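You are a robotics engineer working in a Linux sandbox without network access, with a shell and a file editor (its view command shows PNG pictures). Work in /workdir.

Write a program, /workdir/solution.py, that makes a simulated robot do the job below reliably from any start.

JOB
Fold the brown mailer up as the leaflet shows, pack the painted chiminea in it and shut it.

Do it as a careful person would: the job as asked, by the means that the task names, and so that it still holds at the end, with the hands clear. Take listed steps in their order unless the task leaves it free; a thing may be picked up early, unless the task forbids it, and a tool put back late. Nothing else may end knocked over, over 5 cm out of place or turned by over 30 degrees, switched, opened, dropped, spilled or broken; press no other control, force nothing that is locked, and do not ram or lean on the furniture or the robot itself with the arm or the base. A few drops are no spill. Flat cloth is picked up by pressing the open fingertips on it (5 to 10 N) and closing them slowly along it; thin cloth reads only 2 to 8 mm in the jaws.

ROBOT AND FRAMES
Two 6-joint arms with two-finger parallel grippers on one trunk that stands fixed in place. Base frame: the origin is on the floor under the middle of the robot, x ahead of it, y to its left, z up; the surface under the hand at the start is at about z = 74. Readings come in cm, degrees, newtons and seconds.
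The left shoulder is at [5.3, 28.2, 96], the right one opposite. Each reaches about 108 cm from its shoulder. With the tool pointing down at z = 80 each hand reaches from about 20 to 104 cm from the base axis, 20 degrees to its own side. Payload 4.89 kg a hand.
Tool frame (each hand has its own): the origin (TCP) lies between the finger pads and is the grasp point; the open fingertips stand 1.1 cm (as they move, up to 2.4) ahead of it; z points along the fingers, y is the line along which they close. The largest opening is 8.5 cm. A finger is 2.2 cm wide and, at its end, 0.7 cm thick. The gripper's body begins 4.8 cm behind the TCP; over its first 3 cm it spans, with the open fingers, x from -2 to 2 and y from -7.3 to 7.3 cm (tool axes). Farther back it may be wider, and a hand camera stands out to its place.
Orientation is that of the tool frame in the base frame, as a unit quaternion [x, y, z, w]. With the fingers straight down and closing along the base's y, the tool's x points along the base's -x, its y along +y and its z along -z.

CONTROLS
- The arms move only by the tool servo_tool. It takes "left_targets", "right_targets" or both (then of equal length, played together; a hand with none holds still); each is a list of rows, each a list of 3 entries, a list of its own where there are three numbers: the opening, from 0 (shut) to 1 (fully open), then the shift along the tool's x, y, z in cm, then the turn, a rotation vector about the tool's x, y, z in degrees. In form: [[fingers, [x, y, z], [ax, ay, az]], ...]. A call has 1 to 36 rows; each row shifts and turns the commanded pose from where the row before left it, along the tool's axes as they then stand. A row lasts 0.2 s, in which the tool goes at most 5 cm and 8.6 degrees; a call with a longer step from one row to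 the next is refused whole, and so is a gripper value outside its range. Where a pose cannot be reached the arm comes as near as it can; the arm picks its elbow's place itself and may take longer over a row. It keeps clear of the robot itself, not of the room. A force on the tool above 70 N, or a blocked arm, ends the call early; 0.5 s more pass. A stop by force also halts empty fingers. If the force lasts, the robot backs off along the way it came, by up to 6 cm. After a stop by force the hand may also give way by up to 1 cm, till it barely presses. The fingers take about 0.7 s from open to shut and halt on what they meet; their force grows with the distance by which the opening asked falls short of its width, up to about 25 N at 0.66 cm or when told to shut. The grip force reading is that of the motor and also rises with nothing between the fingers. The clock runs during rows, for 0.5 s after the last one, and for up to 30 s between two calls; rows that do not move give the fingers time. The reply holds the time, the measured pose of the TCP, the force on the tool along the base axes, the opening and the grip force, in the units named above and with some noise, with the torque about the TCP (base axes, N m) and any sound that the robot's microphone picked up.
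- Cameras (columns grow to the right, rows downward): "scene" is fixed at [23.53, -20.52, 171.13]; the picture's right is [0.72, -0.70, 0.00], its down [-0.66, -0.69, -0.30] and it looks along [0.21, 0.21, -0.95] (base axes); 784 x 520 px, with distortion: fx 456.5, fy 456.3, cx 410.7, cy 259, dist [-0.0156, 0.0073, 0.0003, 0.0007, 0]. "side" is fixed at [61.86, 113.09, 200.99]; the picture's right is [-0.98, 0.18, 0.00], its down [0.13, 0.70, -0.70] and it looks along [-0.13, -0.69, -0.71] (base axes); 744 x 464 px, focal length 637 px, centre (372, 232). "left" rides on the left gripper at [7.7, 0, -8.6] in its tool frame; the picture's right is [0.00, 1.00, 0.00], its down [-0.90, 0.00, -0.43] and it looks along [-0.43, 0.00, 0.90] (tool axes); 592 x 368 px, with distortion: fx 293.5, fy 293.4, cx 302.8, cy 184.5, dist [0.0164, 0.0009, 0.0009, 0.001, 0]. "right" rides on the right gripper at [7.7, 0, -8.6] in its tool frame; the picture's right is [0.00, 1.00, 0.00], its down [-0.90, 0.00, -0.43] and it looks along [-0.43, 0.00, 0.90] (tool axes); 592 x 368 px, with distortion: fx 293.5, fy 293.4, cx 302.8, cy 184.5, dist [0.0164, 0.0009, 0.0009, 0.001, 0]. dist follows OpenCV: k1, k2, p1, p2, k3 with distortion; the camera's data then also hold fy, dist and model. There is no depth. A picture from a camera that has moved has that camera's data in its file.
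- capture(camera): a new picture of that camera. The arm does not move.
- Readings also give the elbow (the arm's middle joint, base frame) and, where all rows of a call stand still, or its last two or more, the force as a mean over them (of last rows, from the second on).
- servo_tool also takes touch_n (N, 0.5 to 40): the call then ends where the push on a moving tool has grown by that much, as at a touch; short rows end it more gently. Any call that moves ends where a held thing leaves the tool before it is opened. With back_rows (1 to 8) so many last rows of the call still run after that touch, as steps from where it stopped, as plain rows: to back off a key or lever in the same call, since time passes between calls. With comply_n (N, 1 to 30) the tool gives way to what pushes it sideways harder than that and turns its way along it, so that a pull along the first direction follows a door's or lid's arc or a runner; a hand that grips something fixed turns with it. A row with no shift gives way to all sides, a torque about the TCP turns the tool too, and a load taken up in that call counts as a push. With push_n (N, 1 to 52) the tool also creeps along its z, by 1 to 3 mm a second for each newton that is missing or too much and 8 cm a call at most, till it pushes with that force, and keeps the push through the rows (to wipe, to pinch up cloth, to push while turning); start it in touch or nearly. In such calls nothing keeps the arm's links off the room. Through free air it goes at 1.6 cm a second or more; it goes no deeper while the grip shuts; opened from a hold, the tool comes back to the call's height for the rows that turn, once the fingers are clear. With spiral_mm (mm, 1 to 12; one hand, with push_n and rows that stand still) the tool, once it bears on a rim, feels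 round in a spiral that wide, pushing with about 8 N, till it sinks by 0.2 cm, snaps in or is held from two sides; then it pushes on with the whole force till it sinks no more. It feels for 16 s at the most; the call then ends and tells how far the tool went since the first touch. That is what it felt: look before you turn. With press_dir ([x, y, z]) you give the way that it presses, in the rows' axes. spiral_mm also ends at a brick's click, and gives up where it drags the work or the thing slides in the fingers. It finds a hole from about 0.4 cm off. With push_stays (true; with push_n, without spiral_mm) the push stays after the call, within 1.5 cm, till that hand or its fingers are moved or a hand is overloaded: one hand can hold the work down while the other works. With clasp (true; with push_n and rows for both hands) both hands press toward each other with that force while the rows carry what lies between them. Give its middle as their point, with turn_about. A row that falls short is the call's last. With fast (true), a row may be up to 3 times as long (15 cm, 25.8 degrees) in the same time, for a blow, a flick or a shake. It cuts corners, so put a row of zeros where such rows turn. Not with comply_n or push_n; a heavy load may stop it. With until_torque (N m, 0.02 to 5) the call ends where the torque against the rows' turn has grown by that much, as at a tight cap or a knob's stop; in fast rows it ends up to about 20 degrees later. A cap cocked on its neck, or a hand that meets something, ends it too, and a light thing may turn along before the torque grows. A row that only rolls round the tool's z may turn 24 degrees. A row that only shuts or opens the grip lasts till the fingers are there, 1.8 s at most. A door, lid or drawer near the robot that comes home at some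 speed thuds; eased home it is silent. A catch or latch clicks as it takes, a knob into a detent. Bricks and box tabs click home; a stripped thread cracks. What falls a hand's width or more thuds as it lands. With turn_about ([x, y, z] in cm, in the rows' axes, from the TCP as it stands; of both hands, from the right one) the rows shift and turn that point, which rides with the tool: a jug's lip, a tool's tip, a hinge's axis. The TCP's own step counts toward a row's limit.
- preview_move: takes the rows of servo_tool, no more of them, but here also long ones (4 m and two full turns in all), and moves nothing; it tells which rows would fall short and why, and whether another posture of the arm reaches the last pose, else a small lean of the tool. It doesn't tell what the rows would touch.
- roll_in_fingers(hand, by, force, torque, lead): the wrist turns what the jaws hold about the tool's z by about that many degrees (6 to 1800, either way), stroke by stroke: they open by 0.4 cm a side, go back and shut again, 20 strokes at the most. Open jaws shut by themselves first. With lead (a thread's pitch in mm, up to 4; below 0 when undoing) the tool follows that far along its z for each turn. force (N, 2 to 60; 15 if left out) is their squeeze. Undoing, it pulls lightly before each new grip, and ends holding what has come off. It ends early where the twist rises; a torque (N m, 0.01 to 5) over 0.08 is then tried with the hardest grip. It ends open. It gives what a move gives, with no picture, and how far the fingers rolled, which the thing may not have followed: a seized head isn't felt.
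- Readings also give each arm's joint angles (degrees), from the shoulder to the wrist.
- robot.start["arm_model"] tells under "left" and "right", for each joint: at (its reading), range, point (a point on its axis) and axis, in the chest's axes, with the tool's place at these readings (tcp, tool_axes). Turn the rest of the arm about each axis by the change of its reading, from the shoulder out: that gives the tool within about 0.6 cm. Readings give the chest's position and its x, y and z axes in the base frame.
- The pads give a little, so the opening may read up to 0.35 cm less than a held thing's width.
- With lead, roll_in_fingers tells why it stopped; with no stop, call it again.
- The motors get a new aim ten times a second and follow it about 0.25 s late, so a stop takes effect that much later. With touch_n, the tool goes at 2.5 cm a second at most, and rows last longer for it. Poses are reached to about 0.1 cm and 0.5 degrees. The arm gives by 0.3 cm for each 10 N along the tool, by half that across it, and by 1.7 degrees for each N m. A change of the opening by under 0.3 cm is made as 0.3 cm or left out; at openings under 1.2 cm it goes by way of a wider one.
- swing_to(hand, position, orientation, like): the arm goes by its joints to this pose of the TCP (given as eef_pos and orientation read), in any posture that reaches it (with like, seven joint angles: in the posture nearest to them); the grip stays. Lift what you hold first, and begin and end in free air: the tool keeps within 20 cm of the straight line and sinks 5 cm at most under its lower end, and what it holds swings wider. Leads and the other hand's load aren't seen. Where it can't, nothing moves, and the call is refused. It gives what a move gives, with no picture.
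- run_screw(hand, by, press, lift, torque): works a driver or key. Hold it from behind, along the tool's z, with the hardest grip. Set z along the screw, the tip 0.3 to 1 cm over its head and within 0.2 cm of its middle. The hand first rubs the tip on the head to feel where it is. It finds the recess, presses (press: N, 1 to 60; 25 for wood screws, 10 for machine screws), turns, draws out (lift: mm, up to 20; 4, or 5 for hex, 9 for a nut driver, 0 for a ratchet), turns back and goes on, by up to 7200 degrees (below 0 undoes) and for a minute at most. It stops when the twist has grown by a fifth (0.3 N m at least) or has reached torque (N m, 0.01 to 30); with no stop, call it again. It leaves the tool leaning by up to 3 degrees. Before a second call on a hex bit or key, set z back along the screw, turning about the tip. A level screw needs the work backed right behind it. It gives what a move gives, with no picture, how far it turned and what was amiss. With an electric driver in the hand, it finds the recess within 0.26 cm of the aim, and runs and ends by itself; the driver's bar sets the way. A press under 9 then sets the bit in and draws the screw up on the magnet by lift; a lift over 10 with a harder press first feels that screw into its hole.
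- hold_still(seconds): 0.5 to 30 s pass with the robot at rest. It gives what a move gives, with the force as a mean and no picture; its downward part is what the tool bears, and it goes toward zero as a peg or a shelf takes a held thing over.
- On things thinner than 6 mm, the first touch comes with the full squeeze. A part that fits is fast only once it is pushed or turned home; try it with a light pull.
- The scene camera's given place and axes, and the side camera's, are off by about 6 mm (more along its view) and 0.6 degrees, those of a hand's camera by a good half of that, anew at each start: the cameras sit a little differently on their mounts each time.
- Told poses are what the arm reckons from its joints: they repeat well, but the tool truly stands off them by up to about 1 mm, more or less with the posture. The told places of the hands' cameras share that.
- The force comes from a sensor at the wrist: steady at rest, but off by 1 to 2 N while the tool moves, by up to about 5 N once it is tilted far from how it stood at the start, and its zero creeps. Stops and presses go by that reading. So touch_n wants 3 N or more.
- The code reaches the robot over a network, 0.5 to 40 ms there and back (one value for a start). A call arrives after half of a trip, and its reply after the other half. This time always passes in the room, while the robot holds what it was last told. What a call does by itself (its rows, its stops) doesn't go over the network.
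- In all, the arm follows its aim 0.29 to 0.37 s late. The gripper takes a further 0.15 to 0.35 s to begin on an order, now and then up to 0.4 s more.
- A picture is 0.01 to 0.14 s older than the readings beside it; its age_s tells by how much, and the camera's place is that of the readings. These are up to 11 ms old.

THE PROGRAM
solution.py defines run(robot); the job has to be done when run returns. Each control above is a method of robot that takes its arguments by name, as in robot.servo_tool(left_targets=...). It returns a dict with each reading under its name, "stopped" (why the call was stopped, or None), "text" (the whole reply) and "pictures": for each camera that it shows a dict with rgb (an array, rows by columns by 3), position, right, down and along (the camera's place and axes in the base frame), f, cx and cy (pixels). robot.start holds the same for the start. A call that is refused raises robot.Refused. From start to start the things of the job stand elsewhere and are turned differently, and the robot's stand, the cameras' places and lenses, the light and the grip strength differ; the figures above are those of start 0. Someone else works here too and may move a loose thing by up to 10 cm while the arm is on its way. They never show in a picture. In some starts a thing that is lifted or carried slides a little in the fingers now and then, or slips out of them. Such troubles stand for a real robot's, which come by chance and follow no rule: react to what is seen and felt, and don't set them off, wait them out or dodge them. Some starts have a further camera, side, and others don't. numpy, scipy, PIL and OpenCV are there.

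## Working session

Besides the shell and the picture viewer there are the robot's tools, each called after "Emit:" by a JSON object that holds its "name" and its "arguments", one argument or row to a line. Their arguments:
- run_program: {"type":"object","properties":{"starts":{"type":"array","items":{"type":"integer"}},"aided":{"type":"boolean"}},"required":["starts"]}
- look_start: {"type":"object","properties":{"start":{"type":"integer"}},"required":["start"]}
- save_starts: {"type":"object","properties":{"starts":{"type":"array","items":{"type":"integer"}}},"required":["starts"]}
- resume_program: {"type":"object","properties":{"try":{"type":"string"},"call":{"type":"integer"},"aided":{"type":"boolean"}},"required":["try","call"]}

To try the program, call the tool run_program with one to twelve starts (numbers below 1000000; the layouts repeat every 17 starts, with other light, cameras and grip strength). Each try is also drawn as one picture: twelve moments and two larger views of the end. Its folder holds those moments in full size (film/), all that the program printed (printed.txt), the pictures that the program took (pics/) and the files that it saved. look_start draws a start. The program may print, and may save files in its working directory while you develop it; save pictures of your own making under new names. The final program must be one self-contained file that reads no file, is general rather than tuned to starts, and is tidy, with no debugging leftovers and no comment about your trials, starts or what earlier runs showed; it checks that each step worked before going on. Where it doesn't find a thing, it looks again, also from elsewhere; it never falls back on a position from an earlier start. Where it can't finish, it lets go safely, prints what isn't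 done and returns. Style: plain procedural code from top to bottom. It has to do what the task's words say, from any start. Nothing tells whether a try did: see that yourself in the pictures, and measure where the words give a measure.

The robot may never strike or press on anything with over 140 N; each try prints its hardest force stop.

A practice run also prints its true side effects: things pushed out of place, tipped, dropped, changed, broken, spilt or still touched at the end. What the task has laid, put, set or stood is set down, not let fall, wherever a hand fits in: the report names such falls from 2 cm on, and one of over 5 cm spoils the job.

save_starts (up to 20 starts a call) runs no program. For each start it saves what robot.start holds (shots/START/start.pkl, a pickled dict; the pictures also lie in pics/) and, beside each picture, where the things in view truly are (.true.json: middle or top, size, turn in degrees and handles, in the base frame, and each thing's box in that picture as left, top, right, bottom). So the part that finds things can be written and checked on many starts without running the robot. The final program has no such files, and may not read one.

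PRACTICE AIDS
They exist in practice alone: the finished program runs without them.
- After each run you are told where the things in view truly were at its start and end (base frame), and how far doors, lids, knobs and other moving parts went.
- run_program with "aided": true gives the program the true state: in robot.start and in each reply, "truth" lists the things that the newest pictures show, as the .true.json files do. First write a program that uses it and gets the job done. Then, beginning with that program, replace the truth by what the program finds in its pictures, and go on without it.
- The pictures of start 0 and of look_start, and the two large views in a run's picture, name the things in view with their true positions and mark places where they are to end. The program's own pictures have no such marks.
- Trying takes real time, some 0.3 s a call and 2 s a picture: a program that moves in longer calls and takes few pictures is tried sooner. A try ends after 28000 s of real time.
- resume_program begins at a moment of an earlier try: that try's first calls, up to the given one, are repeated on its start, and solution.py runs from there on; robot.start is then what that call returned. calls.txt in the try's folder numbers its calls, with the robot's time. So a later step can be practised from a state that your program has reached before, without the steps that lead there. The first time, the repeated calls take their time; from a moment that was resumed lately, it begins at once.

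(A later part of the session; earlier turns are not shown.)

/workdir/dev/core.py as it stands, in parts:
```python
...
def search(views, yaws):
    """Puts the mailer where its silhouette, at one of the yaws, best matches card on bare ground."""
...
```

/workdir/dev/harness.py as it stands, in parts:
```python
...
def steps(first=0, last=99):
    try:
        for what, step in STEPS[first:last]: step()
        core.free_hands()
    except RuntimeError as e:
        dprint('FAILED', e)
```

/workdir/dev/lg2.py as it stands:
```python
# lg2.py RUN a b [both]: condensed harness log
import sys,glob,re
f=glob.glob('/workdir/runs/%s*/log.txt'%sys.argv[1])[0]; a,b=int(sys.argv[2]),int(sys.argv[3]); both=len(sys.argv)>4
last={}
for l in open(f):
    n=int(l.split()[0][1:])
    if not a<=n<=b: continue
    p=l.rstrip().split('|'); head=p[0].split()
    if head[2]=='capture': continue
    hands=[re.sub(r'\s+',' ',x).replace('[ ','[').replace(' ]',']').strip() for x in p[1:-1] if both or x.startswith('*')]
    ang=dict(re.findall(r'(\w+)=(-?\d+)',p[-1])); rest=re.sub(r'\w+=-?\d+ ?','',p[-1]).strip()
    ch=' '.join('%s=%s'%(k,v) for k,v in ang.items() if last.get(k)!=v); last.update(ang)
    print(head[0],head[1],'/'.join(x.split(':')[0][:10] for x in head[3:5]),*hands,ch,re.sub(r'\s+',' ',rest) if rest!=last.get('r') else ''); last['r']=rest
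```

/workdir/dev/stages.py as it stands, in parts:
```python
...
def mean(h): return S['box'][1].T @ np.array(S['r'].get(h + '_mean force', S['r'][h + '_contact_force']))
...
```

View /workdir/runs/070_start33/film.png

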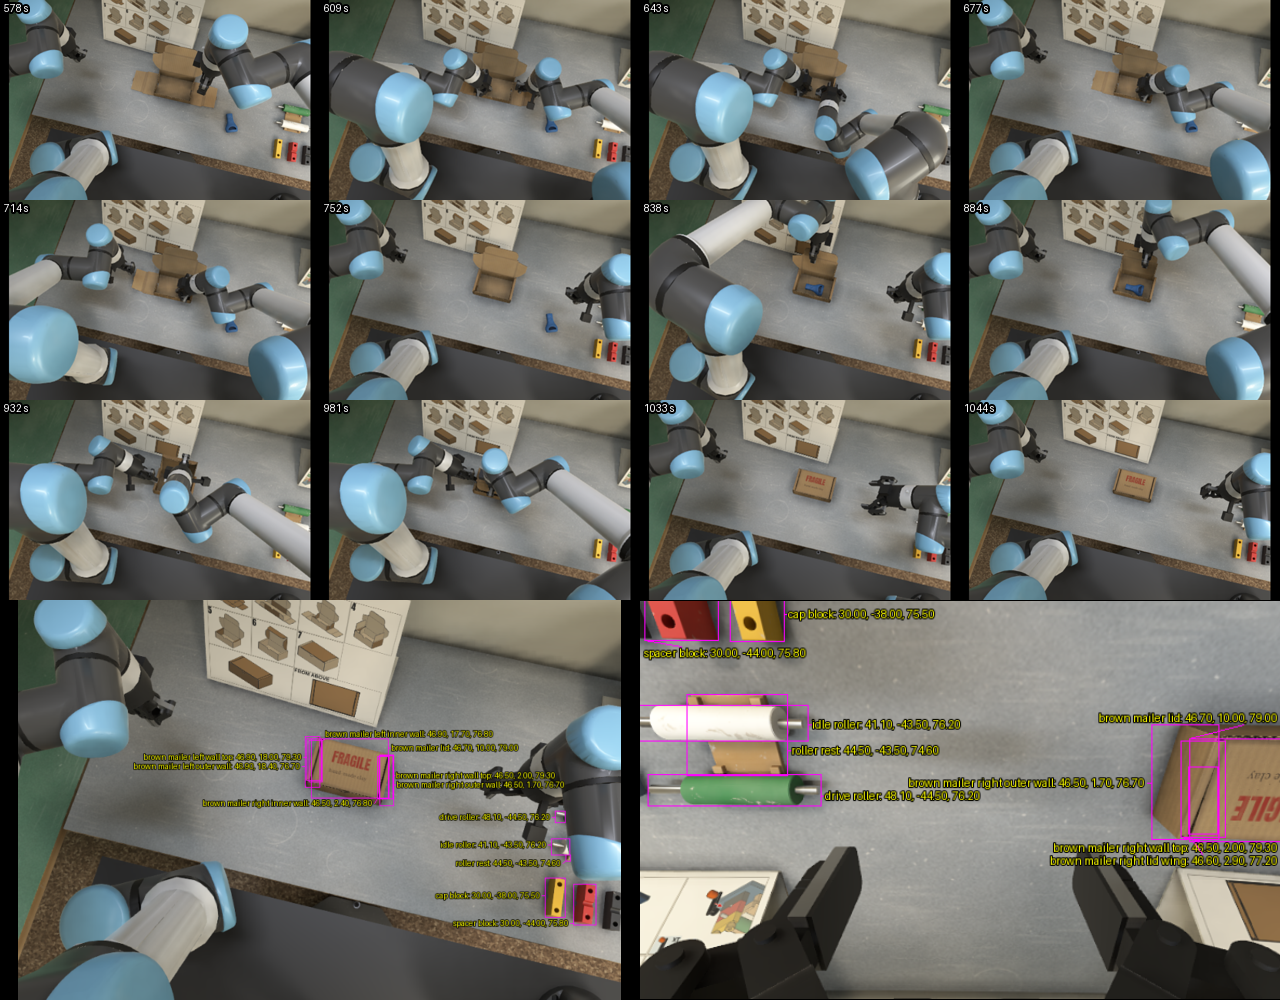

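Emit:
{"name": "run_program", "arguments": {
  "starts": [34,35,36,37,38,39],
  "aided": true
}}

```text
start 34: the program ran to its end; ended at 1008 s after 402 calls; force stops 0; side effects: none; picture: runs/071_start34/film.png
truly, at the start (base frame, cm): brown mailer middle [38.2, 6.2, 74.1], turned -60.0 degrees; painted chiminea middle [35.3, -16.8, 75.3], turned 17.0 degrees; brown mailer inside top [38.5, 6.4, 74.3], turned -60.0 degrees; brown mailer tuck flap middle [57.6, 17.4, 74.1], turned to -0.0 degrees (shut 90.0, open 0.0); brown mailer left lid wing middle [47.0, 21.7, 74.1], turned to 0.0 degrees (shut 90.0, open 0.0); brown mailer lid middle [51.4, 13.8, 74.1], turned to -0.0 degrees (shut 90.0, open 0.0); brown mailer left back ear middle [39.6, 18.8, 74.1], turned to 0.0 degrees (shut 90.0, open 0.0); brown mailer back wall middle [44.8, 10.1, 74.1], turned to -0.0 degrees (shut 90.0, open 0.0); brown mailer right lid wing middle [55.9, 6.0, 74.1], turned to 0.0 degrees (shut 90.0, open 0.0); mailer leaflet middle [76.6, 1.1, 87.3], turned -82.0 degrees; brown mailer right inner wall middle [46.4, -8.2, 74.1], turned to 0.0 degrees (shut 90.0, open 0.0); brown mailer left outer wall middle [32.7, 15.7, 74.1], turned to -0.0 degrees (shut 90.0, open 0.0); brown mailer right back ear middle [49.8, 1.1, 74.1], turned to 0.0 degrees (shut 90.0, open 0.0); brown mailer left wall top middle [31.3, 18.2, 74.1], turned to -0.0 degrees (shut 90.0, open 0.0); brown mailer left inner wall middle [29.9, 20.6, 74.1], turned to -0.0 degrees (shut 90.0, open 0.0); brown mailer right wall top middle [45.0, -5.7, 74.1], turned to -0.0 degrees (shut 90.0, open 0.0)
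truly, at the end (base frame, cm): brown mailer middle [46.2, 9.5, 74.1], turned -91.0 degrees; painted chiminea middle [44.7, 9.5, 75.6], turned 0.0 degrees; brown mailer inside top [46.6, 9.5, 74.3], turned -91.0 degrees; brown mailer right wall top middle [46.1, 1.5, 79.3], turned to 89.6 degrees (shut 90.0, open 0.0); brown mailer right outer wall middle [46.1, 1.1, 76.7], turned to 89.4 degrees (shut 90.0, open 0.0); brown mailer right inner wall middle [46.1, 1.8, 76.8], turned to 89.6 degrees (shut 90.0, open 0.0); brown mailer right lid wing middle [46.1, 2.4, 77.2], turned to 94.1 degrees (shut 90.0, open 0.0); brown mailer right back ear middle [49.0, 1.4, 76.5], turned to 89.4 degrees (shut 90.0, open 0.0); brown mailer left wall top middle [46.2, 17.5, 79.2], turned to 92.4 degrees (shut 90.0, open 0.0); brown mailer left outer wall middle [46.3, 17.8, 76.7], turned to 89.4 degrees (shut 90.0, open 0.0); brown mailer left front ear middle [43.3, 17.5, 76.6], turned to 89.4 degrees (shut 90.0, open 0.0); brown mailer lid middle [46.2, 9.5, 79.1], turned to 91.2 degrees (shut 90.0, open 0.0); brown mailer left inner wall middle [46.2, 17.1, 76.8], turned to 86.8 degrees (shut 90.0, open 0.0); brown mailer left lid wing middle [46.3, 16.6, 77.2], turned to 93.9 degrees (shut 90.0, open 0.0); brown mailer left back ear middle [49.1, 17.5, 76.5], turned to 89.4 degrees (shut 90.0, open 0.0); cap block middle [35.0, -48.0, 75.5], turned -90.0 degrees
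truly, parts that move: brown mailer tuck flap turns from 90 (shut) to 0 (open) degrees: -0 at the start, -37 to 114.1 on the way, 88.3 at the end; brown mailer left lid wing turns from 90 (shut) to 0 (open) degrees: 0 at the start, 0 to 166.4 on the way, 93.9 at the end; brown mailer lid turns from 90 (shut) to 0 (open) degrees: -0 at the start, -45.8 to 91.2 on the way, 91.2 at the end; brown mailer left back ear turns from 90 (shut) to 0 (open) degrees: 0 at the start, -78.8 to 166.4 on the way, 89.4 at the end; brown mailer back wall turns from 90 (shut) to 0 (open) degrees: -0 at the start, -0.1 to 162.8 on the way, 90.9 at the end; brown mailer right lid wing turns from 90 (shut) to 0 (open) degrees: 0 at the start, -11.1 to 166.8 on the way, 94.1 at the end; brown mailer right inner wall turns from 90 (shut) to 0 (open) degrees: 0 at the start, 0 to 133.7 on the way, 89.6 at the end; brown mailer left outer wall turns from 90 (shut) to 0 (open) degrees: -0 at the start, -0 to 90.6 on the way, 89.4 at the end

start 35: the program ran to its end; ended at 967 s after 391 calls; force stops 0; side effects: none; picture: runs/071_start35/film.png
truly, at the start (base frame, cm): brown mailer middle [33.5, 13.4, 74.1], turned -108.0 degrees; painted chiminea middle [49.2, -11.1, 75.3], turned -53.0 degrees; brown mailer inside top [33.9, 13.3, 74.3], turned -108.0 degrees; brown mailer left inner wall middle [38.6, 29.2, 74.1], turned to -0.0 degrees (shut 90.0, open 0.0); brown mailer left wall top middle [37.7, 26.5, 74.1], turned to -0.0 degrees (shut 90.0, open 0.0); brown mailer left back ear middle [43.8, 20.8, 74.1], turned to 0.0 degrees (shut 90.0, open 0.0); brown mailer left outer wall middle [36.8, 23.8, 74.1], turned to -0.0 degrees (shut 90.0, open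 0.0); brown mailer left lid wing middle [50.8, 17.2, 74.1], turned to 0.0 degrees (shut 90.0, open 0.0); brown mailer left front ear middle [29.4, 25.4, 74.1], turned to -0.0 degrees (shut 90.0, open 0.0); brown mailer right lid wing middle [45.3, 0.1, 74.1], turned to 0.0 degrees (shut 90.0, open 0.0); brown mailer tuck flap middle [54.8, 6.5, 74.1], turned to -0.0 degrees (shut 90.0, open 0.0); mailer leaflet middle [71.1, 16.5, 87.3], turned -93.0 degrees; brown mailer lid middle [48.0, 8.7, 74.1], turned to -0.0 degrees (shut 90.0, open 0.0); brown mailer right back ear middle [37.5, 1.3, 74.1], turned to 0.0 degrees (shut 90.0, open 0.0); brown mailer back wall middle [40.8, 11.0, 74.1], turned to -0.0 degrees (shut 90.0, open 0.0); brown mailer front wall middle [26.2, 15.8, 74.1], turned to 0.0 degrees (shut 90.0, open 0.0)
truly, at the end (base frame, cm): brown mailer middle [46.8, 10.0, 74.1], turned -90.0 degrees; painted chiminea middle [45.7, 9.9, 75.6], turned 3.0 degrees; brown mailer inside top [47.2, 10.0, 74.3], turned -90.0 degrees; brown mailer right wall top middle [46.8, 2.0, 79.3], turned to 89.5 degrees (shut 90.0, open 0.0); brown mailer right outer wall middle [46.8, 1.6, 76.7], turned to 89.4 degrees (shut 90.0, open 0.0); brown mailer right inner wall middle [46.8, 2.3, 76.8], turned to 89.6 degrees (shut 90.0, open 0.0); brown mailer right lid wing middle [46.9, 2.8, 77.2], turned to 92.2 degrees (shut 90.0, open 0.0); brown mailer right back ear middle [49.7, 2.0, 76.5], turned to 89.4 degrees (shut 90.0, open 0.0); brown mailer left wall top middle [46.7, 18.0, 79.2], turned to 91.0 degrees (shut 90.0, open 0.0); cap block middle [30.0, -43.0, 75.5], turned -90.0 degrees; brown mailer left outer wall middle [46.7, 18.3, 76.7], turned to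 89.4 degrees (shut 90.0, open 0.0); brown mailer left front ear middle [43.8, 18.0, 76.6], turned to 89.4 degrees (shut 90.0, open 0.0); brown mailer left inner wall middle [46.7, 17.6, 76.8], turned to 88.2 degrees (shut 90.0, open 0.0); brown mailer left lid wing middle [46.8, 17.1, 77.2], turned to 93.0 degrees (shut 90.0, open 0.0); brown mailer left back ear middle [49.6, 18.0, 76.5], turned to 89.4 degrees (shut 90.0, open 0.0); idle roller middle [41.1, -48.5, 76.2], turned -179.0 degrees
truly, parts that move: brown mailer left inner wall turns from 90 (shut) to 0 (open) degrees: -0 at the start, -0 to 131.7 on the way, 88.2 at the end; brown mailer left wall top turns from 90 (shut) to 0 (open) degrees: -0 at the start, -0.2 to 93.7 on the way, 91 at the end; brown mailer left back ear turns from 90 (shut) to 0 (open) degrees: 0 at the start, -75.6 to 166.9 on the way, 89.4 at the end; brown mailer left outer wall turns from 90 (shut) to 0 (open) degrees: -0 at the start, -0 to 90.6 on the way, 89.4 at the end; brown mailer left lid wing turns from 90 (shut) to 0 (open) degrees: 0 at the start, 0 to 164.8 on the way, 93 at the end; brown mailer left front ear turns from 90 (shut) to 0 (open) degrees: -0 at the start, -76.8 to 168.7 on the way, 89.4 at the end; brown mailer right lid wing turns from 90 (shut) to 0 (open) degrees: 0 at the start, -10.2 to 163.5 on the way, 92.2 at the end; brown mailer tuck flap turns from 90 (shut) to 0 (open) degrees: -0 at the start, -37.7 to 109.1 on the way, 87.9 at the end

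start 36: the program ran to its end; ended at 995 s after 402 calls; force stops 0; side effects: none; picture: runs/071_start36/film.png
truly, at the start (base frame, cm): brown mailer middle [45.1, 6.2, 74.1], turned -126.0 degrees; painted chiminea middle [38.2, -18.1, 75.3], turned -80.0 degrees; brown mailer inside top [45.4, 5.9, 74.3], turned -126.0 degrees; mailer leaflet middle [83.9, 15.1, 87.3], turned -89.0 degrees; brown mailer right lid wing middle [52.1, -10.2, 74.1], turned to 0.0 degrees (shut 90.0, open 0.0); drive roller middle [58.1, -49.5, 76.2], turned 179.0 degrees; brown mailer left inner wall middle [55.0, 19.5, 74.1], turned to -0.0 degrees (shut 90.0, open 0.0); idle roller middle [51.1, -48.5, 76.2], turned -179.0 degrees; brown mailer tuck flap middle [63.1, -7.2, 74.1], turned to -0.0 degrees (shut 90.0, open 0.0); roller rest middle [54.5, -48.5, 74.6], turned -90.0 degrees; brown mailer left wall top middle [53.3, 17.2, 74.1], turned to -0.0 degrees (shut 90.0, open 0.0); cap block middle [40.0, -43.0, 75.5], turned -90.0 degrees; brown mailer left back ear middle [57.3, 9.9, 74.1], turned to 0.0 degrees (shut 90.0, open 0.0); brown mailer left outer wall middle [51.6, 14.9, 74.1], turned to -0.0 degrees (shut 90.0, open 0.0); brown mailer lid middle [57.4, -2.9, 74.1], turned to -0.0 degrees (shut 90.0, open 0.0); brown mailer right back ear middle [45.1, -6.6, 74.1], turned to 0.0 degrees (shut 90.0, open 0.0)
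truly, at the end (base frame, cm): brown mailer middle [46.9, 8.8, 74.1], turned -93.0 degrees; painted chiminea middle [45.9, 8.8, 75.6], turned -2.0 degrees; brown mailer inside top [47.3, 8.8, 74.3], turned -93.0 degrees; brown mailer right wall top middle [46.5, 0.8, 79.3], turned to 85.6 degrees (shut 90.0, open 0.0); brown mailer right outer wall middle [46.5, 0.5, 76.7], turned to 89.5 degrees (shut 90.0, open 0.0); brown mailer right front ear middle [43.6, 1.0, 76.6], turned to 89.4 degrees (shut 90.0, open 0.0); brown mailer right inner wall middle [46.5, 1.2, 76.8], turned to 93.6 degrees (shut 90.0, open 0.0); brown mailer right lid wing middle [46.6, 1.8, 77.2], turned to 95.2 degrees (shut 90.0, open 0.0); cap block middle [40.0, -43.0, 75.5], turned -90.0 degrees; brown mailer right back ear middle [49.4, 0.7, 76.5], turned to 89.4 degrees (shut 90.0, open 0.0); brown mailer left wall top middle [47.3, 16.9, 79.3], turned to 88.7 degrees (shut 90.0, open 0.0); brown mailer left front ear middle [44.3, 17.0, 76.6], turned to 89.4 degrees (shut 90.0, open 0.0); brown mailer left outer wall middle [47.3, 17.2, 76.7], turned to 89.4 degrees (shut 90.0, open 0.0); brown mailer left inner wall middle [47.3, 16.5, 76.8], turned to 90.5 degrees (shut 90.0, open 0.0); spacer block middle [40.0, -49.0, 75.8], turned -90.0 degrees; brown mailer lid middle [47.0, 8.8, 79.0], turned to 91.5 degrees (shut 90.0, open 0.0)
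truly, parts that move: brown mailer right lid wing turns from 90 (shut) to 0 (open) degrees: 0 at the start, -10.4 to 169.1 on the way, 95.2 at the end; brown mailer left inner wall turns from 90 (shut) to 0 (open) degrees: -0 at the start, -0 to 133.7 on the way, 90.5 at the end; brown mailer tuck flap turns from 90 (shut) to 0 (open) degrees: -0 at the start, -37 to 115.4 on the way, 88 at the end; brown mailer left wall top turns from 90 (shut) to 0 (open) degrees: -0 at the start, -0.2 to 93.9 on the way, 88.7 at the end; brown mailer left back ear turns from 90 (shut) to 0 (open) degrees: 0 at the start, -78.5 to 168.8 on the way, 89.4 at the end; brown mailer left outer wall turns from 90 (shut) to 0 (open) degrees: -0 at the start, -0 to 90.6 on the way, 89.4 at the end; brown mailer lid turns from 90 (shut) to 0 (open) degrees: -0 at the start, -45.1 to 91.5 on the way, 91.5 at the end; brown mailer right back ear turns from 90 (shut) to 0 (open) degrees: 0 at the start, -78.5 to 169.6 on the way, 89.4 at the end
While trying to pack the chiminea: the fingers met something over the chiminea

start 37: the program ran to its end; ended at 916 s after 371 calls; force stops 0; side effects: none; picture: runs/071_start37/film.png
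truly, at the start (base frame, cm): brown mailer middle [54.5, 10.9, 74.1], turned -67.0 degrees; painted chiminea middle [65.7, -10.7, 75.3], turned -41.0 degrees; brown mailer inside top [54.9, 11.1, 74.3], turned -67.0 degrees; brown mailer left lid wing middle [65.0, 25.3, 74.1], turned to 0.0 degrees (shut 90.0, open 0.0); brown mailer left back ear middle [57.4, 23.3, 74.1], turned to 0.0 degrees (shut 90.0, open 0.0); brown mailer left inner wall middle [47.9, 26.1, 74.1], turned to -0.0 degrees (shut 90.0, open 0.0); brown mailer left wall top middle [49.0, 23.5, 74.1], turned to -0.0 degrees (shut 90.0, open 0.0); brown mailer left outer wall middle [50.2, 20.9, 74.1], turned to -0.0 degrees (shut 90.0, open 0.0); brown mailer lid middle [68.5, 16.9, 74.1], turned to -0.0 degrees (shut 90.0, open 0.0); brown mailer tuck flap middle [75.1, 19.8, 74.1], turned to -0.0 degrees (shut 90.0, open 0.0); brown mailer back wall middle [61.6, 14.0, 74.1], turned to -0.0 degrees (shut 90.0, open 0.0); drive roller middle [63.1, -49.5, 76.2], turned 179.0 degrees; brown mailer right inner wall middle [61.1, -4.3, 74.1], turned to 0.0 degrees (shut 90.0, open 0.0); idle roller middle [56.1, -48.5, 76.2], turned -179.0 degrees; roller rest middle [59.5, -48.5, 74.6], turned -90.0 degrees; brown mailer left front ear middle [43.5, 17.3, 74.1], turned to -0.0 degrees (shut 90.0, open 0.0)
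truly, at the end (base frame, cm): brown mailer middle [46.1, 10.4, 74.1], turned -92.0 degrees; brown mailer inside top [46.5, 10.4, 74.3], turned -92.0 degrees; brown mailer right wall top middle [45.8, 2.4, 79.2], turned to 90.8 degrees (shut 90.0, open 0.0); brown mailer right outer wall middle [45.8, 2.0, 76.7], turned to 89.4 degrees (shut 90.0, open 0.0); brown mailer right inner wall middle [45.8, 2.8, 76.8], turned to 88.4 degrees (shut 90.0, open 0.0); brown mailer right lid wing middle [45.9, 3.3, 77.2], turned to 94.7 degrees (shut 90.0, open 0.0); brown mailer right back ear middle [48.7, 2.3, 76.5], turned to 89.4 degrees (shut 90.0, open 0.0); cap block middle [45.0, -43.0, 75.5], turned -90.0 degrees; brown mailer left wall top middle [46.5, 18.4, 79.2], turned to 92.7 degrees (shut 90.0, open 0.0); brown mailer left front ear middle [43.5, 18.5, 76.6], turned to 89.4 degrees (shut 90.0, open 0.0); brown mailer left outer wall middle [46.5, 18.7, 76.7], turned to 89.5 degrees (shut 90.0, open 0.0); brown mailer left inner wall middle [46.5, 18.0, 76.7], turned to 86.5 degrees (shut 90.0, open 0.0); brown mailer left lid wing middle [46.5, 17.5, 77.2], turned to 94.0 degrees (shut 90.0, open 0.0); brown mailer lid middle [46.2, 10.4, 79.1], turned to 91.3 degrees (shut 90.0, open 0.0); brown mailer left back ear middle [49.4, 18.3, 76.5], turned to 89.4 degrees (shut 90.0, open 0.0); spacer block middle [45.0, -49.0, 75.8], turned -90.0 degrees
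truly, parts that move: brown mailer left lid wing turns from 90 (shut) to 0 (open) degrees: 0 at the start, 0 to 166.6 on the way, 94 at the end; brown mailer left back ear turns from 90 (shut) to 0 (open) degrees: 0 at the start, -78.8 to 163.4 on the way, 89.4 at the end; brown mailer left inner wall turns from 90 (shut) to 0 (open) degrees: -0 at the start, -0 to 131.1 on the way, 86.5 at the end; brown mailer left wall top turns from 90 (shut) to 0 (open) degrees: -0 at the start, -0.1 to 94.6 on the way, 92.7 at the end; brown mailer left outer wall turns from 90 (shut) to 0 (open) degrees: -0 at the start, -0 to 90.6 on the way, 89.5 at the end; brown mailer lid turns from 90 (shut) to 0 (open) degrees: -0 at the start, -46.3 to 91.3 on the way, 91.3 at the end; brown mailer tuck flap turns from 90 (shut) to 0 (open) degrees: -0 at the start, -36.9 to 107.7 on the way, 88.2 at the end; brown mailer back wall turns from 90 (shut) to 0 (open) degrees: -0 at the start, -0.1 to 162.8 on the way, 90.9 at the end

start 38: the program ran to its end; ended at 959 s after 383 calls; force stops 0; side effects: none; picture: runs/071_start38/film.png
truly, at the start (base frame, cm): brown mailer middle [46.7, 18.3, 74.1], turned -43.0 degrees; painted chiminea middle [36.3, -4.3, 75.3], turned -175.0 degrees; brown mailer inside top [47.0, 18.6, 74.3], turned -43.0 degrees; brown mailer left lid wing middle [50.6, 35.7, 74.1], turned to 0.0 degrees (shut 90.0, open 0.0); brown mailer left back ear middle [44.4, 30.8, 74.1], turned to 0.0 degrees (shut 90.0, open 0.0); brown mailer right inner wall middle [58.9, 7.0, 74.1], turned to 0.0 degrees (shut 90.0, open 0.0); brown mailer right front ear middle [49.1, 5.8, 74.1], turned to -0.0 degrees (shut 90.0, open 0.0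); brown mailer left inner wall middle [34.6, 29.6, 74.1], turned to -0.0 degrees (shut 90.0, open 0.0); brown mailer right wall top middle [56.8, 8.9, 74.1], turned to -0.0 degrees (shut 90.0, open 0.0); brown mailer left wall top middle [36.6, 27.7, 74.1], turned to -0.0 degrees (shut 90.0, open 0.0); brown mailer left outer wall middle [38.8, 25.7, 74.1], turned to -0.0 degrees (shut 90.0, open 0.0); brown mailer right outer wall middle [54.7, 10.9, 74.1], turned to -0.0 degrees (shut 90.0, open 0.0); brown mailer lid middle [57.1, 29.5, 74.1], turned to -0.0 degrees (shut 90.0, open 0.0); brown mailer back wall middle [52.0, 24.0, 74.1], turned to -0.0 degrees (shut 90.0, open 0.0); brown mailer tuck flap middle [62.0, 34.7, 74.1], turned to -0.0 degrees (shut 90.0, open 0.0); brown mailer right back ear middle [59.4, 16.9, 74.1], turned to 0.0 degrees (shut 90.0, open 0.0)
truly, at the end (base frame, cm): brown mailer middle [46.9, 9.9, 74.1], turned -90.0 degrees; painted chiminea middle [45.5, 10.0, 75.6], turned 177.0 degrees; brown mailer inside top [47.3, 9.9, 74.3], turned -90.0 degrees; brown mailer right wall top middle [46.8, 1.9, 79.2], turned to 90.6 degrees (shut 90.0, open 0.0); cap block middle [35.0, -38.0, 75.5], turned -90.0 degrees; brown mailer right outer wall middle [46.8, 1.5, 76.7], turned to 89.4 degrees (shut 90.0, open 0.0); brown mailer right front ear middle [43.9, 1.9, 76.6], turned to 89.4 degrees (shut 90.0, open 0.0); brown mailer right inner wall middle [46.8, 2.3, 76.8], turned to 88.6 degrees (shut 90.0, open 0.0); brown mailer right lid wing middle [46.9, 2.8, 77.2], turned to 94.4 degrees (shut 90.0, open 0.0); brown mailer right back ear middle [49.7, 1.9, 76.5], turned to 89.4 degrees (shut 90.0, open 0.0); idle roller middle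 [46.1, -43.5, 76.2], turned -179.0 degrees; spacer block middle [35.0, -44.0, 75.8], turned -90.0 degrees; brown mailer left wall top middle [46.9, 17.9, 79.3], turned to 89.8 degrees (shut 90.0, open 0.0); drive roller middle [53.1, -44.5, 76.2], turned 179.0 degrees; roller rest middle [49.5, -43.5, 74.6], turned -90.0 degrees; brown mailer left outer wall middle [46.9, 18.3, 76.7], turned to 89.4 degrees (shut 90.0, open 0.0)
truly, parts that move: brown mailer left lid wing turns from 90 (shut) to 0 (open) degrees: 0 at the start, 0 to 167.3 on the way, 94.5 at the end; brown mailer left back ear turns from 90 (shut) to 0 (open) degrees: 0 at the start, -78.8 to 163.8 on the way, 89.4 at the end; brown mailer right inner wall turns from 90 (shut) to 0 (open) degrees: 0 at the start, 0 to 134.2 on the way, 88.6 at the end; brown mailer right front ear turns from 90 (shut) to 0 (open) degrees: -0 at the start, -73.7 to 169.8 on the way, 89.4 at the end; brown mailer left inner wall turns from 90 (shut) to 0 (open) degrees: -0 at the start, -0 to 135.3 on the way, 89.4 at the end; brown mailer right wall top turns from 90 (shut) to 0 (open) degrees: -0 at the start, -0 to 93.8 on the way, 90.6 at the end; brown mailer left wall top turns from 90 (shut) to 0 (open) degrees: -0 at the start, -0.1 to 93.9 on the way, 89.8 at the end; brown mailer left outer wall turns from 90 (shut) to 0 (open) degrees: -0 at the start, -0 to 90.6 on the way, 89.4 at the end

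start 39: the program ran to its end; ended at 700 s after 293 calls; force stops 0; side effects: none; picture: runs/071_start39/film.png
truly, at the start (base frame, cm): brown mailer middle [47.0, 20.1, 74.1], turned -7.0 degrees; painted chiminea middle [47.9, -3.9, 75.3], turned 119.0 degrees; brown mailer inside top [47.0, 20.5, 74.3], turned -7.0 degrees; brown mailer right front ear middle [56.1, 11.3, 74.1], turned to -0.0 degrees (shut 90.0, open 0.0); brown mailer front wall middle [46.0, 12.5, 74.1], turned to 0.0 degrees (shut 90.0, open 0.0); brown mailer right outer wall middle [57.8, 18.7, 74.1], turned to -0.0 degrees (shut 90.0, open 0.0); brown mailer right wall top middle [60.7, 18.3, 74.1], turned to -0.0 degrees (shut 90.0, open 0.0); brown mailer right inner wall middle [63.4, 18.0, 74.1], turned to -0.0 degrees (shut 90.0, open 0.0); brown mailer tuck flap middle [49.9, 42.3, 74.1], turned to -0.0 degrees (shut 90.0, open 0.0); brown mailer left front ear middle [35.9, 13.9, 74.1], turned to -0.0 degrees (shut 90.0, open 0.0); brown mailer right lid wing middle [57.9, 34.2, 74.1], turned to 0.0 degrees (shut 90.0, open 0.0); brown mailer right back ear middle [58.1, 26.3, 74.1], turned to 0.0 degrees (shut 90.0, open 0.0); brown mailer lid middle [48.9, 35.2, 74.1], turned to -0.0 degrees (shut 90.0, open 0.0); cap block middle [40.0, -28.0, 75.5], turned -90.0 degrees; brown mailer back wall middle [48.0, 27.8, 74.1], turned to -0.0 degrees (shut 90.0, open 0.0); brown mailer left outer wall middle [36.2, 21.5, 74.1], turned to -0.0 degrees (shut 90.0, open 0.0)
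truly, at the end (base frame, cm): brown mailer middle [34.5, 23.7, 74.1], turned -102.0 degrees; painted chiminea middle [45.1, 10.2, 75.3], turned 178.0 degrees; brown mailer inside top [34.9, 23.6, 74.3], turned -102.0 degrees; brown mailer left lid wing middle [43.3, 31.0, 83.9], turned to 0.2 degrees (shut 90.0, open 0.0); brown mailer left wall top middle [36.2, 31.5, 79.3], turned to 89.4 degrees (shut 90.0, open 0.0); brown mailer tuck flap middle [43.8, 21.7, 90.5], turned to 5.2 degrees (shut 90.0, open 0.0); brown mailer left outer wall middle [36.2, 31.9, 76.7], turned to 89.4 degrees (shut 90.0, open 0.0); brown mailer left back ear middle [39.0, 30.9, 76.5], turned to 89.4 degrees (shut 90.0, open 0.0); brown mailer left inner wall middle [36.1, 31.2, 76.8], turned to 89.8 degrees (shut 90.0, open 0.0); brown mailer left front ear middle [33.3, 32.2, 76.6], turned to 89.4 degrees (shut 90.0, open 0.0); brown mailer lid middle [41.3, 22.2, 83.9], turned to -23.7 degrees (shut 90.0, open 0.0); brown mailer right lid wing middle [39.5, 13.4, 83.9], turned to -0.8 degrees (shut 90.0, open 0.0); brown mailer front wall middle [29.4, 24.8, 76.7], turned to 89.4 degrees (shut 90.0, open 0.0); brown mailer right wall top middle [32.8, 15.9, 79.3], turned to 89.7 degrees (shut 90.0, open 0.0); brown mailer right front ear middle [29.9, 16.5, 76.6], turned to 89.4 degrees (shut 90.0, open 0.0); brown mailer back wall middle [39.5, 22.6, 76.7], turned to 90.9 degrees (shut 90.0, open 0.0)
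truly, parts that move: brown mailer right front ear turns from 90 (shut) to 0 (open) degrees: -0 at the start, -75.6 to 170 on the way, 89.4 at the end; brown mailer front wall turns from 90 (shut) to 0 (open) degrees: 0 at the start, 0 to 159.9 on the way, 89.4 at the end; brown mailer right outer wall turns from 90 (shut) to 0 (open) degrees: -0 at the start, -0.2 to 90.6 on the way, 89.4 at the end; brown mailer right wall top turns from 90 (shut) to 0 (open) degrees: -0 at the start, -0 to 92.4 on the way, 89.7 at the end; brown mailer right inner wall turns from 90 (shut) to 0 (open) degrees: -0 at the start, -0 to 132.8 on the way, 89.5 at the end; brown mailer tuck flap turns from 90 (shut) to 0 (open) degrees: -0 at the start, -36.7 to 90.3 on the way, 5.2 at the end; brown mailer left front ear turns from 90 (shut) to 0 (open) degrees: -0 at the start, -75.6 to 168.6 on the way, 89.4 at the end; brown mailer right lid wing turns from 90 (shut) to 0 (open) degrees: 0 at the start, -10.5 to 0.5 on the way, -0.8 at the end
FAILED the right hand was stopped: out of reach
```

```bash
cd /workdir; cat > dev/sumr.py <<'EOF'
# sumr.py RUN : per start, anomalies and worst errors from dev.txt
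import sys,glob,re,numpy as np
for d in sorted(glob.glob('/workdir/runs/%s*'%sys.argv[1])):
    L=open(d+'/dev.txt').read().split('\n'); E=[];sh=[];F=[];out=[];steps=[]
    for l in L:
        m=re.search(r'^(\d+) t=(\d+) (.*?) \(.*sh(\S+) err \[(.*?)\] (\S+) (.*)Fmax (\d+)',l)
        if m:
            E.append([float(x) for x in m[5].split()]+[float(m[6])]); sh.append(float(m[4])); F.append(int(m[8]))
            bad=[k+'='+a+'/'+b for k,a,b in re.findall(r'(\w+)=(-?\d+)/(-?\d+)',m[7]) if abs(int(a)-int(b))>(8 if k[0] in 'FBLT' and len(k)==1 else 15)]
            if m[3] in steps and 'slide' not in m[3]: bad.append('REPEAT')
            steps.append(m[3])
            if bad or sh[-1]<.85 or max(map(abs,E[-1][:2]))>.3 or F[-1]>48: out.append('  %s %s sh%s err%s F%s %s'%(m[1],m[3],m[4],E[-1],m[8],' '.join(bad)))
        elif l.startswith('>>') or ('#' in l and 'left the tool' not in l and 'heard: click' not in l): out.append(l[:200])
        elif 'moved' in l and 'mailer' not in l and 'chiminea' not in l: out.append(l[:200])
        elif 'mount' in l: be=l.split()[-1]
    E=np.array(E); print(d.split('/')[-1],'edge',be,'mean err',E.mean(0).round(2),'max',abs(E).max(0),'min share',min(sh),'Fmax',max(F),'steps',len(steps)); print(*out,sep='\n') if out else 0
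EOF
python dev/sumr.py 071; tail -12 runs/071_start39/dev.txt | cut -c1-200; grep -h "chim" runs/071_start3[4-8]/dev.txt | cut -c1-150
```

```text
071_start34 edge 64.5 mean err [ 0.12  0.02 -0.14] max [0.17 0.17 0.5 ] min share 0.93 Fmax 49 steps 18
  244 lock the right wall sh0.96 err[0.11, -0.02, -0.0] F49 
071_start35 edge 60.0 mean err [ 0.    0.06 -0.19] max [0.07 0.1  0.6 ] min share 0.87 Fmax 42 steps 18
071_start36 edge 73.5 mean err [ 0.09 -0.06 -0.04] max [0.13 0.12 0.3 ] min share 0.96 Fmax 50 steps 18
  228 lock the right wall sh0.99 err[0.06, -0.07, 0.1] F50 
>> 287 While trying to pack the chiminea: the fingers met something over the chiminea
  312 pack the chiminea sh0.99 err[0.09, -0.02, -0.1] F2 REPEAT
071_start37 edge 79.5 mean err [-0.01  0.23  0.01] max [0.11 0.3  0.5 ] min share 0.95 Fmax 44 steps 16
071_start38 edge 66.0 mean err [-0.09  0.19 -0.06] max [0.16 0.26 0.6 ] min share 0.95 Fmax 48 steps 17
071_start39 edge 73.0 mean err [-0.64  0.89 -0.99] max [ 7.76  9.73 12.1 ] min share 0.26 Fmax 43 steps 12
   #293 ['travel:178', 'photograph:316'] right hand out of reach, approached as far as the arm can: row 22 (row 22: the arm would meet the other arm; short by 1.1 cm and 5.0 degrees)
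  293 pack the chiminea sh0.26 err[-7.76, 9.73, -12.1] F3 
>> 293 FAILED the right hand was stopped: out of reach
232 t=565 lock the right wall (45.4 10.2 -88.8) sh0.98 err [-0.    0.09] 0.1 F=89/88 B=89/89 L=-21/-21 Ro=90/89 Rt=91/90 Ri=88/89 Fmax 33
   #259 ['fold_side_wall:886', 'until_done:1036'] stopped in row 5 (left hand): the held thing left the tool; the commanded pose is now the measured one
   #266 ['fold_side_wall:892', 'until_done:1036'] heard: click
275 t=654 lock the left wall (45.8 10.3 -91.1) sh0.99 err [-0.05  0.07] 0.1 F=90/89 B=89/89 L=-21/-21 Lo=89/89 Lt=91/90 Li=88/89 Fmax 36
   chim 277 [73.46 -4.41] 208 err [ 0.04 -0.09] 1 tilt 0
   chim 279 [73.45 -4.41] 209 err [ 0.05 -0.09] 0 tilt 0
   moved 283 brown mailer [45.9, 10.3, 74.1] -> [34.5, 23.7, 74.1] -102.0 0
   moved 283 painted chiminea [73.4, -4.4, 75.3] -> [45.2, 10.2, 76.8] 178.0 0
   moved 284 painted chiminea [45.2, 10.2, 76.8] -> [45.1, 10.2, 75.3] 178.0 0
   #293 ['travel:178', 'photograph:316'] right hand out of reach, approached as far as the arm can: row 22 (row 22: the arm would meet the other arm; short by 1.1 cm and 5.0 degrees)
293 t=700 pack the chiminea (24.8 15.9 -89.9) sh0.26 err [-7.76  9.73] -12.1 F=90/89 B=89/91 L=-23/-24 Fmax 3
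>> 293 FAILED the right hand was stopped: out of reach
   chim 14 [ 35.26 -16.68] 107 err [ 0.04 -0.12] 0 tilt 0
   chim 16 [ 35.26 -16.72] 107 err [ 0.04 -0.08] 0 tilt 0
   moved 20 painted chiminea [35.3, -16.8, 75.3] -> [36.5, -18.6, 76.5] 17.0 0
   moved 21 painted chiminea [36.5, -18.6, 76.5] -> [36.5, -18.6, 75.3] 17.0 0
   chim 25 [ 36.47 -18.52] 107 err [ 0.03 -0.08] 0 tilt 0
   chim 298 [ 36.43 -18.5 ] 107 err [ 0.07 -0.1 ] 0 tilt 0
   chim 300 [ 36.46 -18.53] 107 err [ 0.04 -0.07] 0 tilt 0
   moved 304 painted chiminea [36.4, -18.6, 75.3] -> [45.5, 10.1, 76.7] 1.0 0
   moved 305 painted chiminea [45.5, 10.1, 76.7] -> [45.5, 10.1, 75.6] 1.0 0
312 t=761 pack the chiminea (46.0 10.2 -90.5) sh0.99 err [0.12 0.1 ] -0.5 F=91/90 B=89/89 L=-21/-22 Fmax 2
   chim 314 [45.43 10.22] 90 err [-0.03 -0.12] 1 tilt 0
   chim 14 [ 49.21 -11.01] 36 err [-0.01 -0.09] 1 tilt 0
   chim 16 [ 49.19 -11.04] 36 err [ 0.01 -0.06] 1 tilt 0
   moved 20 painted chiminea [49.2, -11.0, 75.3] -> [36.5, -17.0, 76.4] -52.0 0
   moved 21 painted chiminea [36.5, -17.0, 76.4] -> [36.5, -17.0, 75.3] -52.0 0
   chim 25 [ 36.54 -16.93] 37 err [-0.04 -0.07] 1 tilt 0
   chim 287 [ 36.53 -16.97] 37 err [-0.03 -0.03] 1 tilt 0
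   chim 289 [ 36.54 -16.95] 37 err [-0.04 -0.05] 1 tilt 0
   moved 293 painted chiminea [36.5, -16.9, 75.3] -> [45.8, 9.9, 76.7] 2.0 0
   moved 294 painted chiminea [45.8, 9.9, 76.7] -> [45.8, 9.9, 75.6] 2.0 0
301 t=723 pack the chiminea (46.4 9.9 -89.5) sh0.90 err [-0.03  0.07] -0.5 F=90/89 B=89/89 L=-21/-21 Fmax 1
   chim 303 [45.78  9.92] 92 err [ 0.02 -0.02] 0 tilt 0
   chim 14 [ 38.33 -18.03] 10 err [-0.13 -0.07] 0 tilt 0
   chim 16 [ 38.31 -18.01] 10 err [-0.11 -0.09] 0 tilt 0
   moved 20 painted chiminea [38.1, -18.0, 75.3] -> [55.3, -28.6, 76.4] -78.0 0
   moved 21 painted chiminea [55.3, -28.6, 76.4] -> [55.3, -28.5, 75.3] -78.0 0
   chim 25 [ 55.45 -28.37] 11 err [-0.15 -0.13] 1 tilt 0
   chim 283 [ 55.42 -28.36] 11 err [-0.12 -0.14] 1 tilt 0
   chim 285 [ 55.42 -28.32] 11 err [-0.12 -0.18] 1 tilt 0
   moved 286 painted chiminea [55.3, -28.5, 75.3] -> [56.6, -23.0, 75.3] -81.0 0
>> 287 While trying to pack the chiminea: the fingers met something over the chiminea
294 t=710 pack the chiminea (46.5 10.1 -93.0) sh0.98 err [ 0.09 -0.07] -0.0 F=91/90 B=89/89 L=-20/-21 Rt=91/86 Ri=88/93 Fmax 2
   chim 298 [ 56.61 -22.54] 4 err [-0.11 -0.16] 0 tilt 0
   chim 300 [ 56.65 -22.55] 4 err [-0.15 -0.15] 0 tilt 0
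   moved 304 painted chiminea [56.5, -22.6, 75.3] -> [46.0, 10.0, 76.8] -2.0 0
   moved 305 painted chiminea [46.0, 10.0, 76.8] -> [46.0, 10.0, 75.6] -2.0 0
312 t=750 pack the chiminea (46.5 10.1 -92.9) sh0.99 err [ 0.09 -0.02] -0.1 F=92/90 B=88/89 L=-20/-21 Rt=91/86 Ri=88/93 Fmax 2
   chim 314 [46.12 10.13] 88 err [-0.12 -0.13] 0 tilt 0
   chim 13 [ 65.46 -10.62] 48 err [ 0.24 -0.08] 1 tilt 0
   chim 15 [ 65.5  -10.59] 48 err [ 0.2  -0.11] 1 tilt 0
   moved 19 painted chiminea [65.6, -10.6, 75.3] -> [66.6, -13.5, 76.4] -40.0 0
   moved 20 painted chiminea [66.6, -13.5, 76.4] -> [66.6, -13.5, 75.3] -40.0 0
   chim 24 [ 66.37 -13.38] 49 err [ 0.23 -0.12] 1 tilt 0
   chim 266 [ 66.39 -13.37] 49 err [ 0.21 -0.13] 1 tilt 0
   chim 268 [ 66.37 -13.39] 49 err [ 0.23 -0.11] 1 tilt 0
   moved 272 painted chiminea [66.5, -13.4, 75.3] -> [45.3, 10.3, 76.7] 0.0 0
   moved 273 painted chiminea [45.3, 10.3, 76.7] -> [45.3, 10.3, 75.6] 0.0 0
280 t=676 pack the chiminea (45.9 10.2 -91.8) sh1.00 err [-0.05  0.22] -0.2 F=91/89 B=89/89 L=-20/-22 Fmax 1
   chim 282 [45.11 10.22] 89 err [0.19 0.08] 1 tilt 0
   chim 14 [36.01 -4.41] -85 err [0.29 0.11] 0 tilt 0
   chim 16 [36.03 -4.39] -85 err [0.27 0.09] 0 tilt 0
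   moved 20 painted chiminea [36.1, -4.2, 75.3] -> [36.0, -16.4, 76.5] -177.0 0
   moved 21 painted chiminea [36.0, -16.4, 76.5] -> [36.0, -16.4, 75.3] -177.0 0
   chim 25 [ 35.76 -16.48] -87 err [0.24 0.08] 0 tilt 0
   chim 279 [ 35.75 -16.49] -87 err [0.25 0.09] 0 tilt 0
   chim 281 [ 35.76 -16.49] -87 err [0.24 0.09] 0 tilt 0
   moved 285 painted chiminea [35.8, -16.3, 75.3] -> [46.4, 10.0, 76.7] 178.0 0
   moved 286 painted chiminea [46.4, 10.0, 76.7] -> [46.4, 10.0, 75.6] 178.0 0
293 t=713 pack the chiminea (46.8 9.8 -90.4) sh0.99 err [-0.14  0.18] -0.6 F=90/89 B=89/89 L=-22/-22 Fmax 1
   chim 295 [46.23  9.96] 267 err [0.17 0.04] 1 tilt 0
```

```bash
cd /workdir && for s in 34 35 36 37 38 39; do echo $s; python dev/lg2.py 071_start$s 0 999 | grep -E "fold_side_/until_done" | grep -E "w0\.[0-9]+ " | awk '{printf "%s %s%s%s %s%s%s %s %s %s %s %s;", $4,$5,$6,$7,$8,$9,$10,$11,$12,$13,$14,$15; print ""}' | sed -e 's/box.*//' | awk '{printf "%s\n",$0}' | tr -s ' ' | cut -c1-70 | tail -20 | paste - - ; done 2>&1 | head -5; python dev/lg2.py 071_start36 205 224;  python dev/lg2.py 071_start34 222 240
```

```text
34
*l [-8.013.371.94] F[3.60.820.4] w0.91 Lo=90 Lt=59 Li=120 ;	*l [-8.023.361.86] F[4.21.526.8] w0.94 Lt=64 Li=116 
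35
*r [8.043.331.93] F[-4.50.12.] w0.93 Rt=58 Ri=122 ;	*r [8.043.341.93] F[1.2-2.115.8] w0.93 Rt=59 Ri=120 ;
*r [8.053.341.91] F[2.2-2.123.4] w0.96 Rt=60 Ri=119 ;	*r [8.043.351.87] F[3.1-2.230.3] w0.96 Rt=62 Ri=118 ;
#205 t=514 turn_up/roll_side_ *r [11.76 0.02 4.14] F[2.1 -0.1 1.4] w6.44 F=87 B=86 L=-21 Lfe=94 Lbe=95 Rfe=94 Rbe=96 Ro=2 Rt=13 Ri=65 box [ 0. -0.1] 0 t0
#206 t=515 roll_side_/fold_side_ *r [22.82 0.06 7.2] F[0.7 -0.1 0.4] w6.41 Rt=3 Ri=31 
#207 t=518 roll_side_/fold_side_ *r [21.53 0.07 0.73] F[1.1 0.6 2.] w0.00  
#208 t=522 roll_side_/fold_side_ *r [12.16 0.05 7.81] F[1.9 -0.8 0.8] w4.79 Ro=58 Rt=12 Ri=56 box [0. 0.] 0 t0
#209 t=527 roll_side_/fold_side_ *r [7.48 0.05 1.83] F[0.1 1.4 0.9] w2.02 Rfe=90 Rbe=90 Ro=90 Rt=25 Ri=134 box [0. 0.] 0 t0 stopped in row 18 (right hand): the held thing lef
#210 t=528 roll_side_/fold_side_ *r [7.55 0.04 1.82] F[-4.3 2.1 1.1] w1.91 Rt=28 Ri=133 box [0. 0.] 0 t0
#211 t=531 fold_side_/until_done *r [7.58 3.15 2.83] F[0.3 -7. 8.2] w1.91 Rt=30 Ri=132 box [0. 0.5] 4 t0
#212 t=532 fold_side_/until_done *r [7.63 3.33 2.4] F[2.9 -2.9 14.4] w1.87 Rt=36 Ri=129 
#213 t=535 fold_side_/until_done *r [7.92 3.3 2.18] F[-0.9 -1.2 9.8] w1.04 Ro=91 Rt=56 Ri=122 box [0.1 0.4] 4 t0
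#214 t=536 fold_side_/until_done *r [7.95 3.31 2.13] F[1.6 -2.9 21.5] w1.04 Ro=90 Rt=59 Ri=120 
#215 t=538 fold_side_/until_done *r [7.95 3.32 2.12] F[2.9 -3.2 29.5] w1.04 Rt=60 Ri=119 box [0. 0.4] 4 t0
#216 t=539 fold_side_/until_done *r [7.92 3.32 2.01] F[3.5 -3.1 34.4] w1.04 Rt=61 
#217 t=540 fold_side_/until_done *r [7.93 3.33 1.94] F[3.9 -3. 40.2] w1.08 Rt=62 Ri=117 
#218 t=542 fold_side_/until_done *r [7.93 3.26 1.84] F[4.4 -2.7 47.2] w1.08 Rt=66 Ri=114 
#219 t=543 fold_side_/until_done *r [7.92 3.23 1.47] F[4.3 -2.2 49.5] w1.08 F=88 B=88 Rt=90 Ri=90 
#220 t=545 fold_side_/until_done *r [7.97 3.22 1.4] F[5.3 -4.5 24.7] w1.30 Rt=94 Ri=87 
#221 t=546 fold_side_/until_done *r [7.65 3.37 2.67] F[1.1 -0.6 3.] w2.48 F=89 B=89 Rfe=89 Rbe=89 Ro=89 Rt=86 Ri=93 
#222 t=548 fold_side_/until_done *r [7.71 1. 8.05] F[0.4 -0.5 1.2] w2.48  
#223 t=551 go_aside/fold_side_ *r [29.95 -4.35 21.64] F[0.8 -1. 0.2] w2.48  
#224 t=556 go_aside/fold_side_ *l [-35.94 -4.26 20.95] F[0.6 0.8 0.6] w0.00 T=5 
#222 t=554 roll_side_/fold_side_ *r [22.83 0.01 7.24] F[-0.2 -0.4 1.2] w6.40 F=87 B=85 L=-22 Lfe=94 Lbe=94 Rfe=96 Rbe=95 Rt=4 Ri=28 box [0.1 0. ] 0 t0
#223 t=556 roll_side_/fold_side_ *r [21.49 0.08 0.74] F[0.1 -1.5 4.2] w0.00  
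#224 t=562 roll_side_/fold_side_ *r [12.15 0.06 7.78] F[0.8 -0.9 3.2] w4.79 Ro=60 Rt=13 Ri=52 
#225 t=566 roll_side_/fold_side_ *r [7.56 0.07 1.84] F[-2.9 -0.2 7.3] w1.99 B=86 Rfe=90 Rbe=90 Ro=90 Rt=26 Ri=134 
#226 t=569 fold_side_/until_done *r [7.57 2.28 2.43] F[-1.4 3.6 1.9] w1.89 Rt=31 Ri=131 box [0.1 0.4] 3 t0 stopped in row 9 (right hand): the held thing left
#227 t=570 fold_side_/until_done *r [7.56 3.17 2.72] F[-1.6 -0.2 6.7] w1.89  box [0.1 0.4] 3 t0
#228 t=572 fold_side_/until_done *r [7.65 3.27 2.38] F[0.5 2.5 13.7] w1.89 Rt=36 Ri=130 
#229 t=574 fold_side_/until_done *r [7.94 3.26 2.16] F[-2.8 2.2 9.] w1.08 Ro=91 Rt=54 Ri=124 
#230 t=575 fold_side_/until_done *r [8. 3.27 1.98] F[2.4 3.4 21.2] w1.05 Ro=90 Rt=59 Ri=120 
#231 t=577 fold_side_/until_done *r [7.98 3.24 1.89] F[2.7 3.5 28.5] w1.05 Rt=60 Ri=119 
#232 t=578 fold_side_/until_done *r [7.96 3.23 1.82] F[2.6 3.9 34.9] w1.05 Rt=63 Ri=117 
#233 t=579 fold_side_/until_done *r [7.97 3.19 1.75] F[1.6 1.9 39.8] w1.08 Rt=67 Ri=113 
#234 t=581 fold_side_/until_done *r [7.98 3.17 1.63] F[1.9 2.3 44.8] w1.08 Rt=75 Ri=106 
#235 t=582 fold_side_/until_done *r [7.95 3.16 1.43] F[4.1 1.8 48.8] w1.08 F=88 B=88 Rt=90 Ri=90 
#236 t=584 fold_side_/until_done *r [7.97 3.17 1.4] F[2.8 1.7 26.1] w1.29 Rt=94 Ri=87 
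#237 t=585 fold_side_/until_done *r [7.61 3.35 2.59] F[0. 4.2 2.3] w2.48 F=89 B=89 Rfe=89 Rbe=89 Ro=89 Rt=90 Ri=89 
#238 t=588 fold_side_/until_done *r [7.68 0.95 8.03] F[-0.7 2.4 0.9] w2.48  
#239 t=591 go_aside/fold_side_ *r [29.92 -3.82 21.72] F[0.2 -0.4 1.] w2.48  
#240 t=596 go_aside/fold_side_ *l [-35.92 -3.45 20.87] F[0.1 -0.1 0.5] w0.00 T=5 
```

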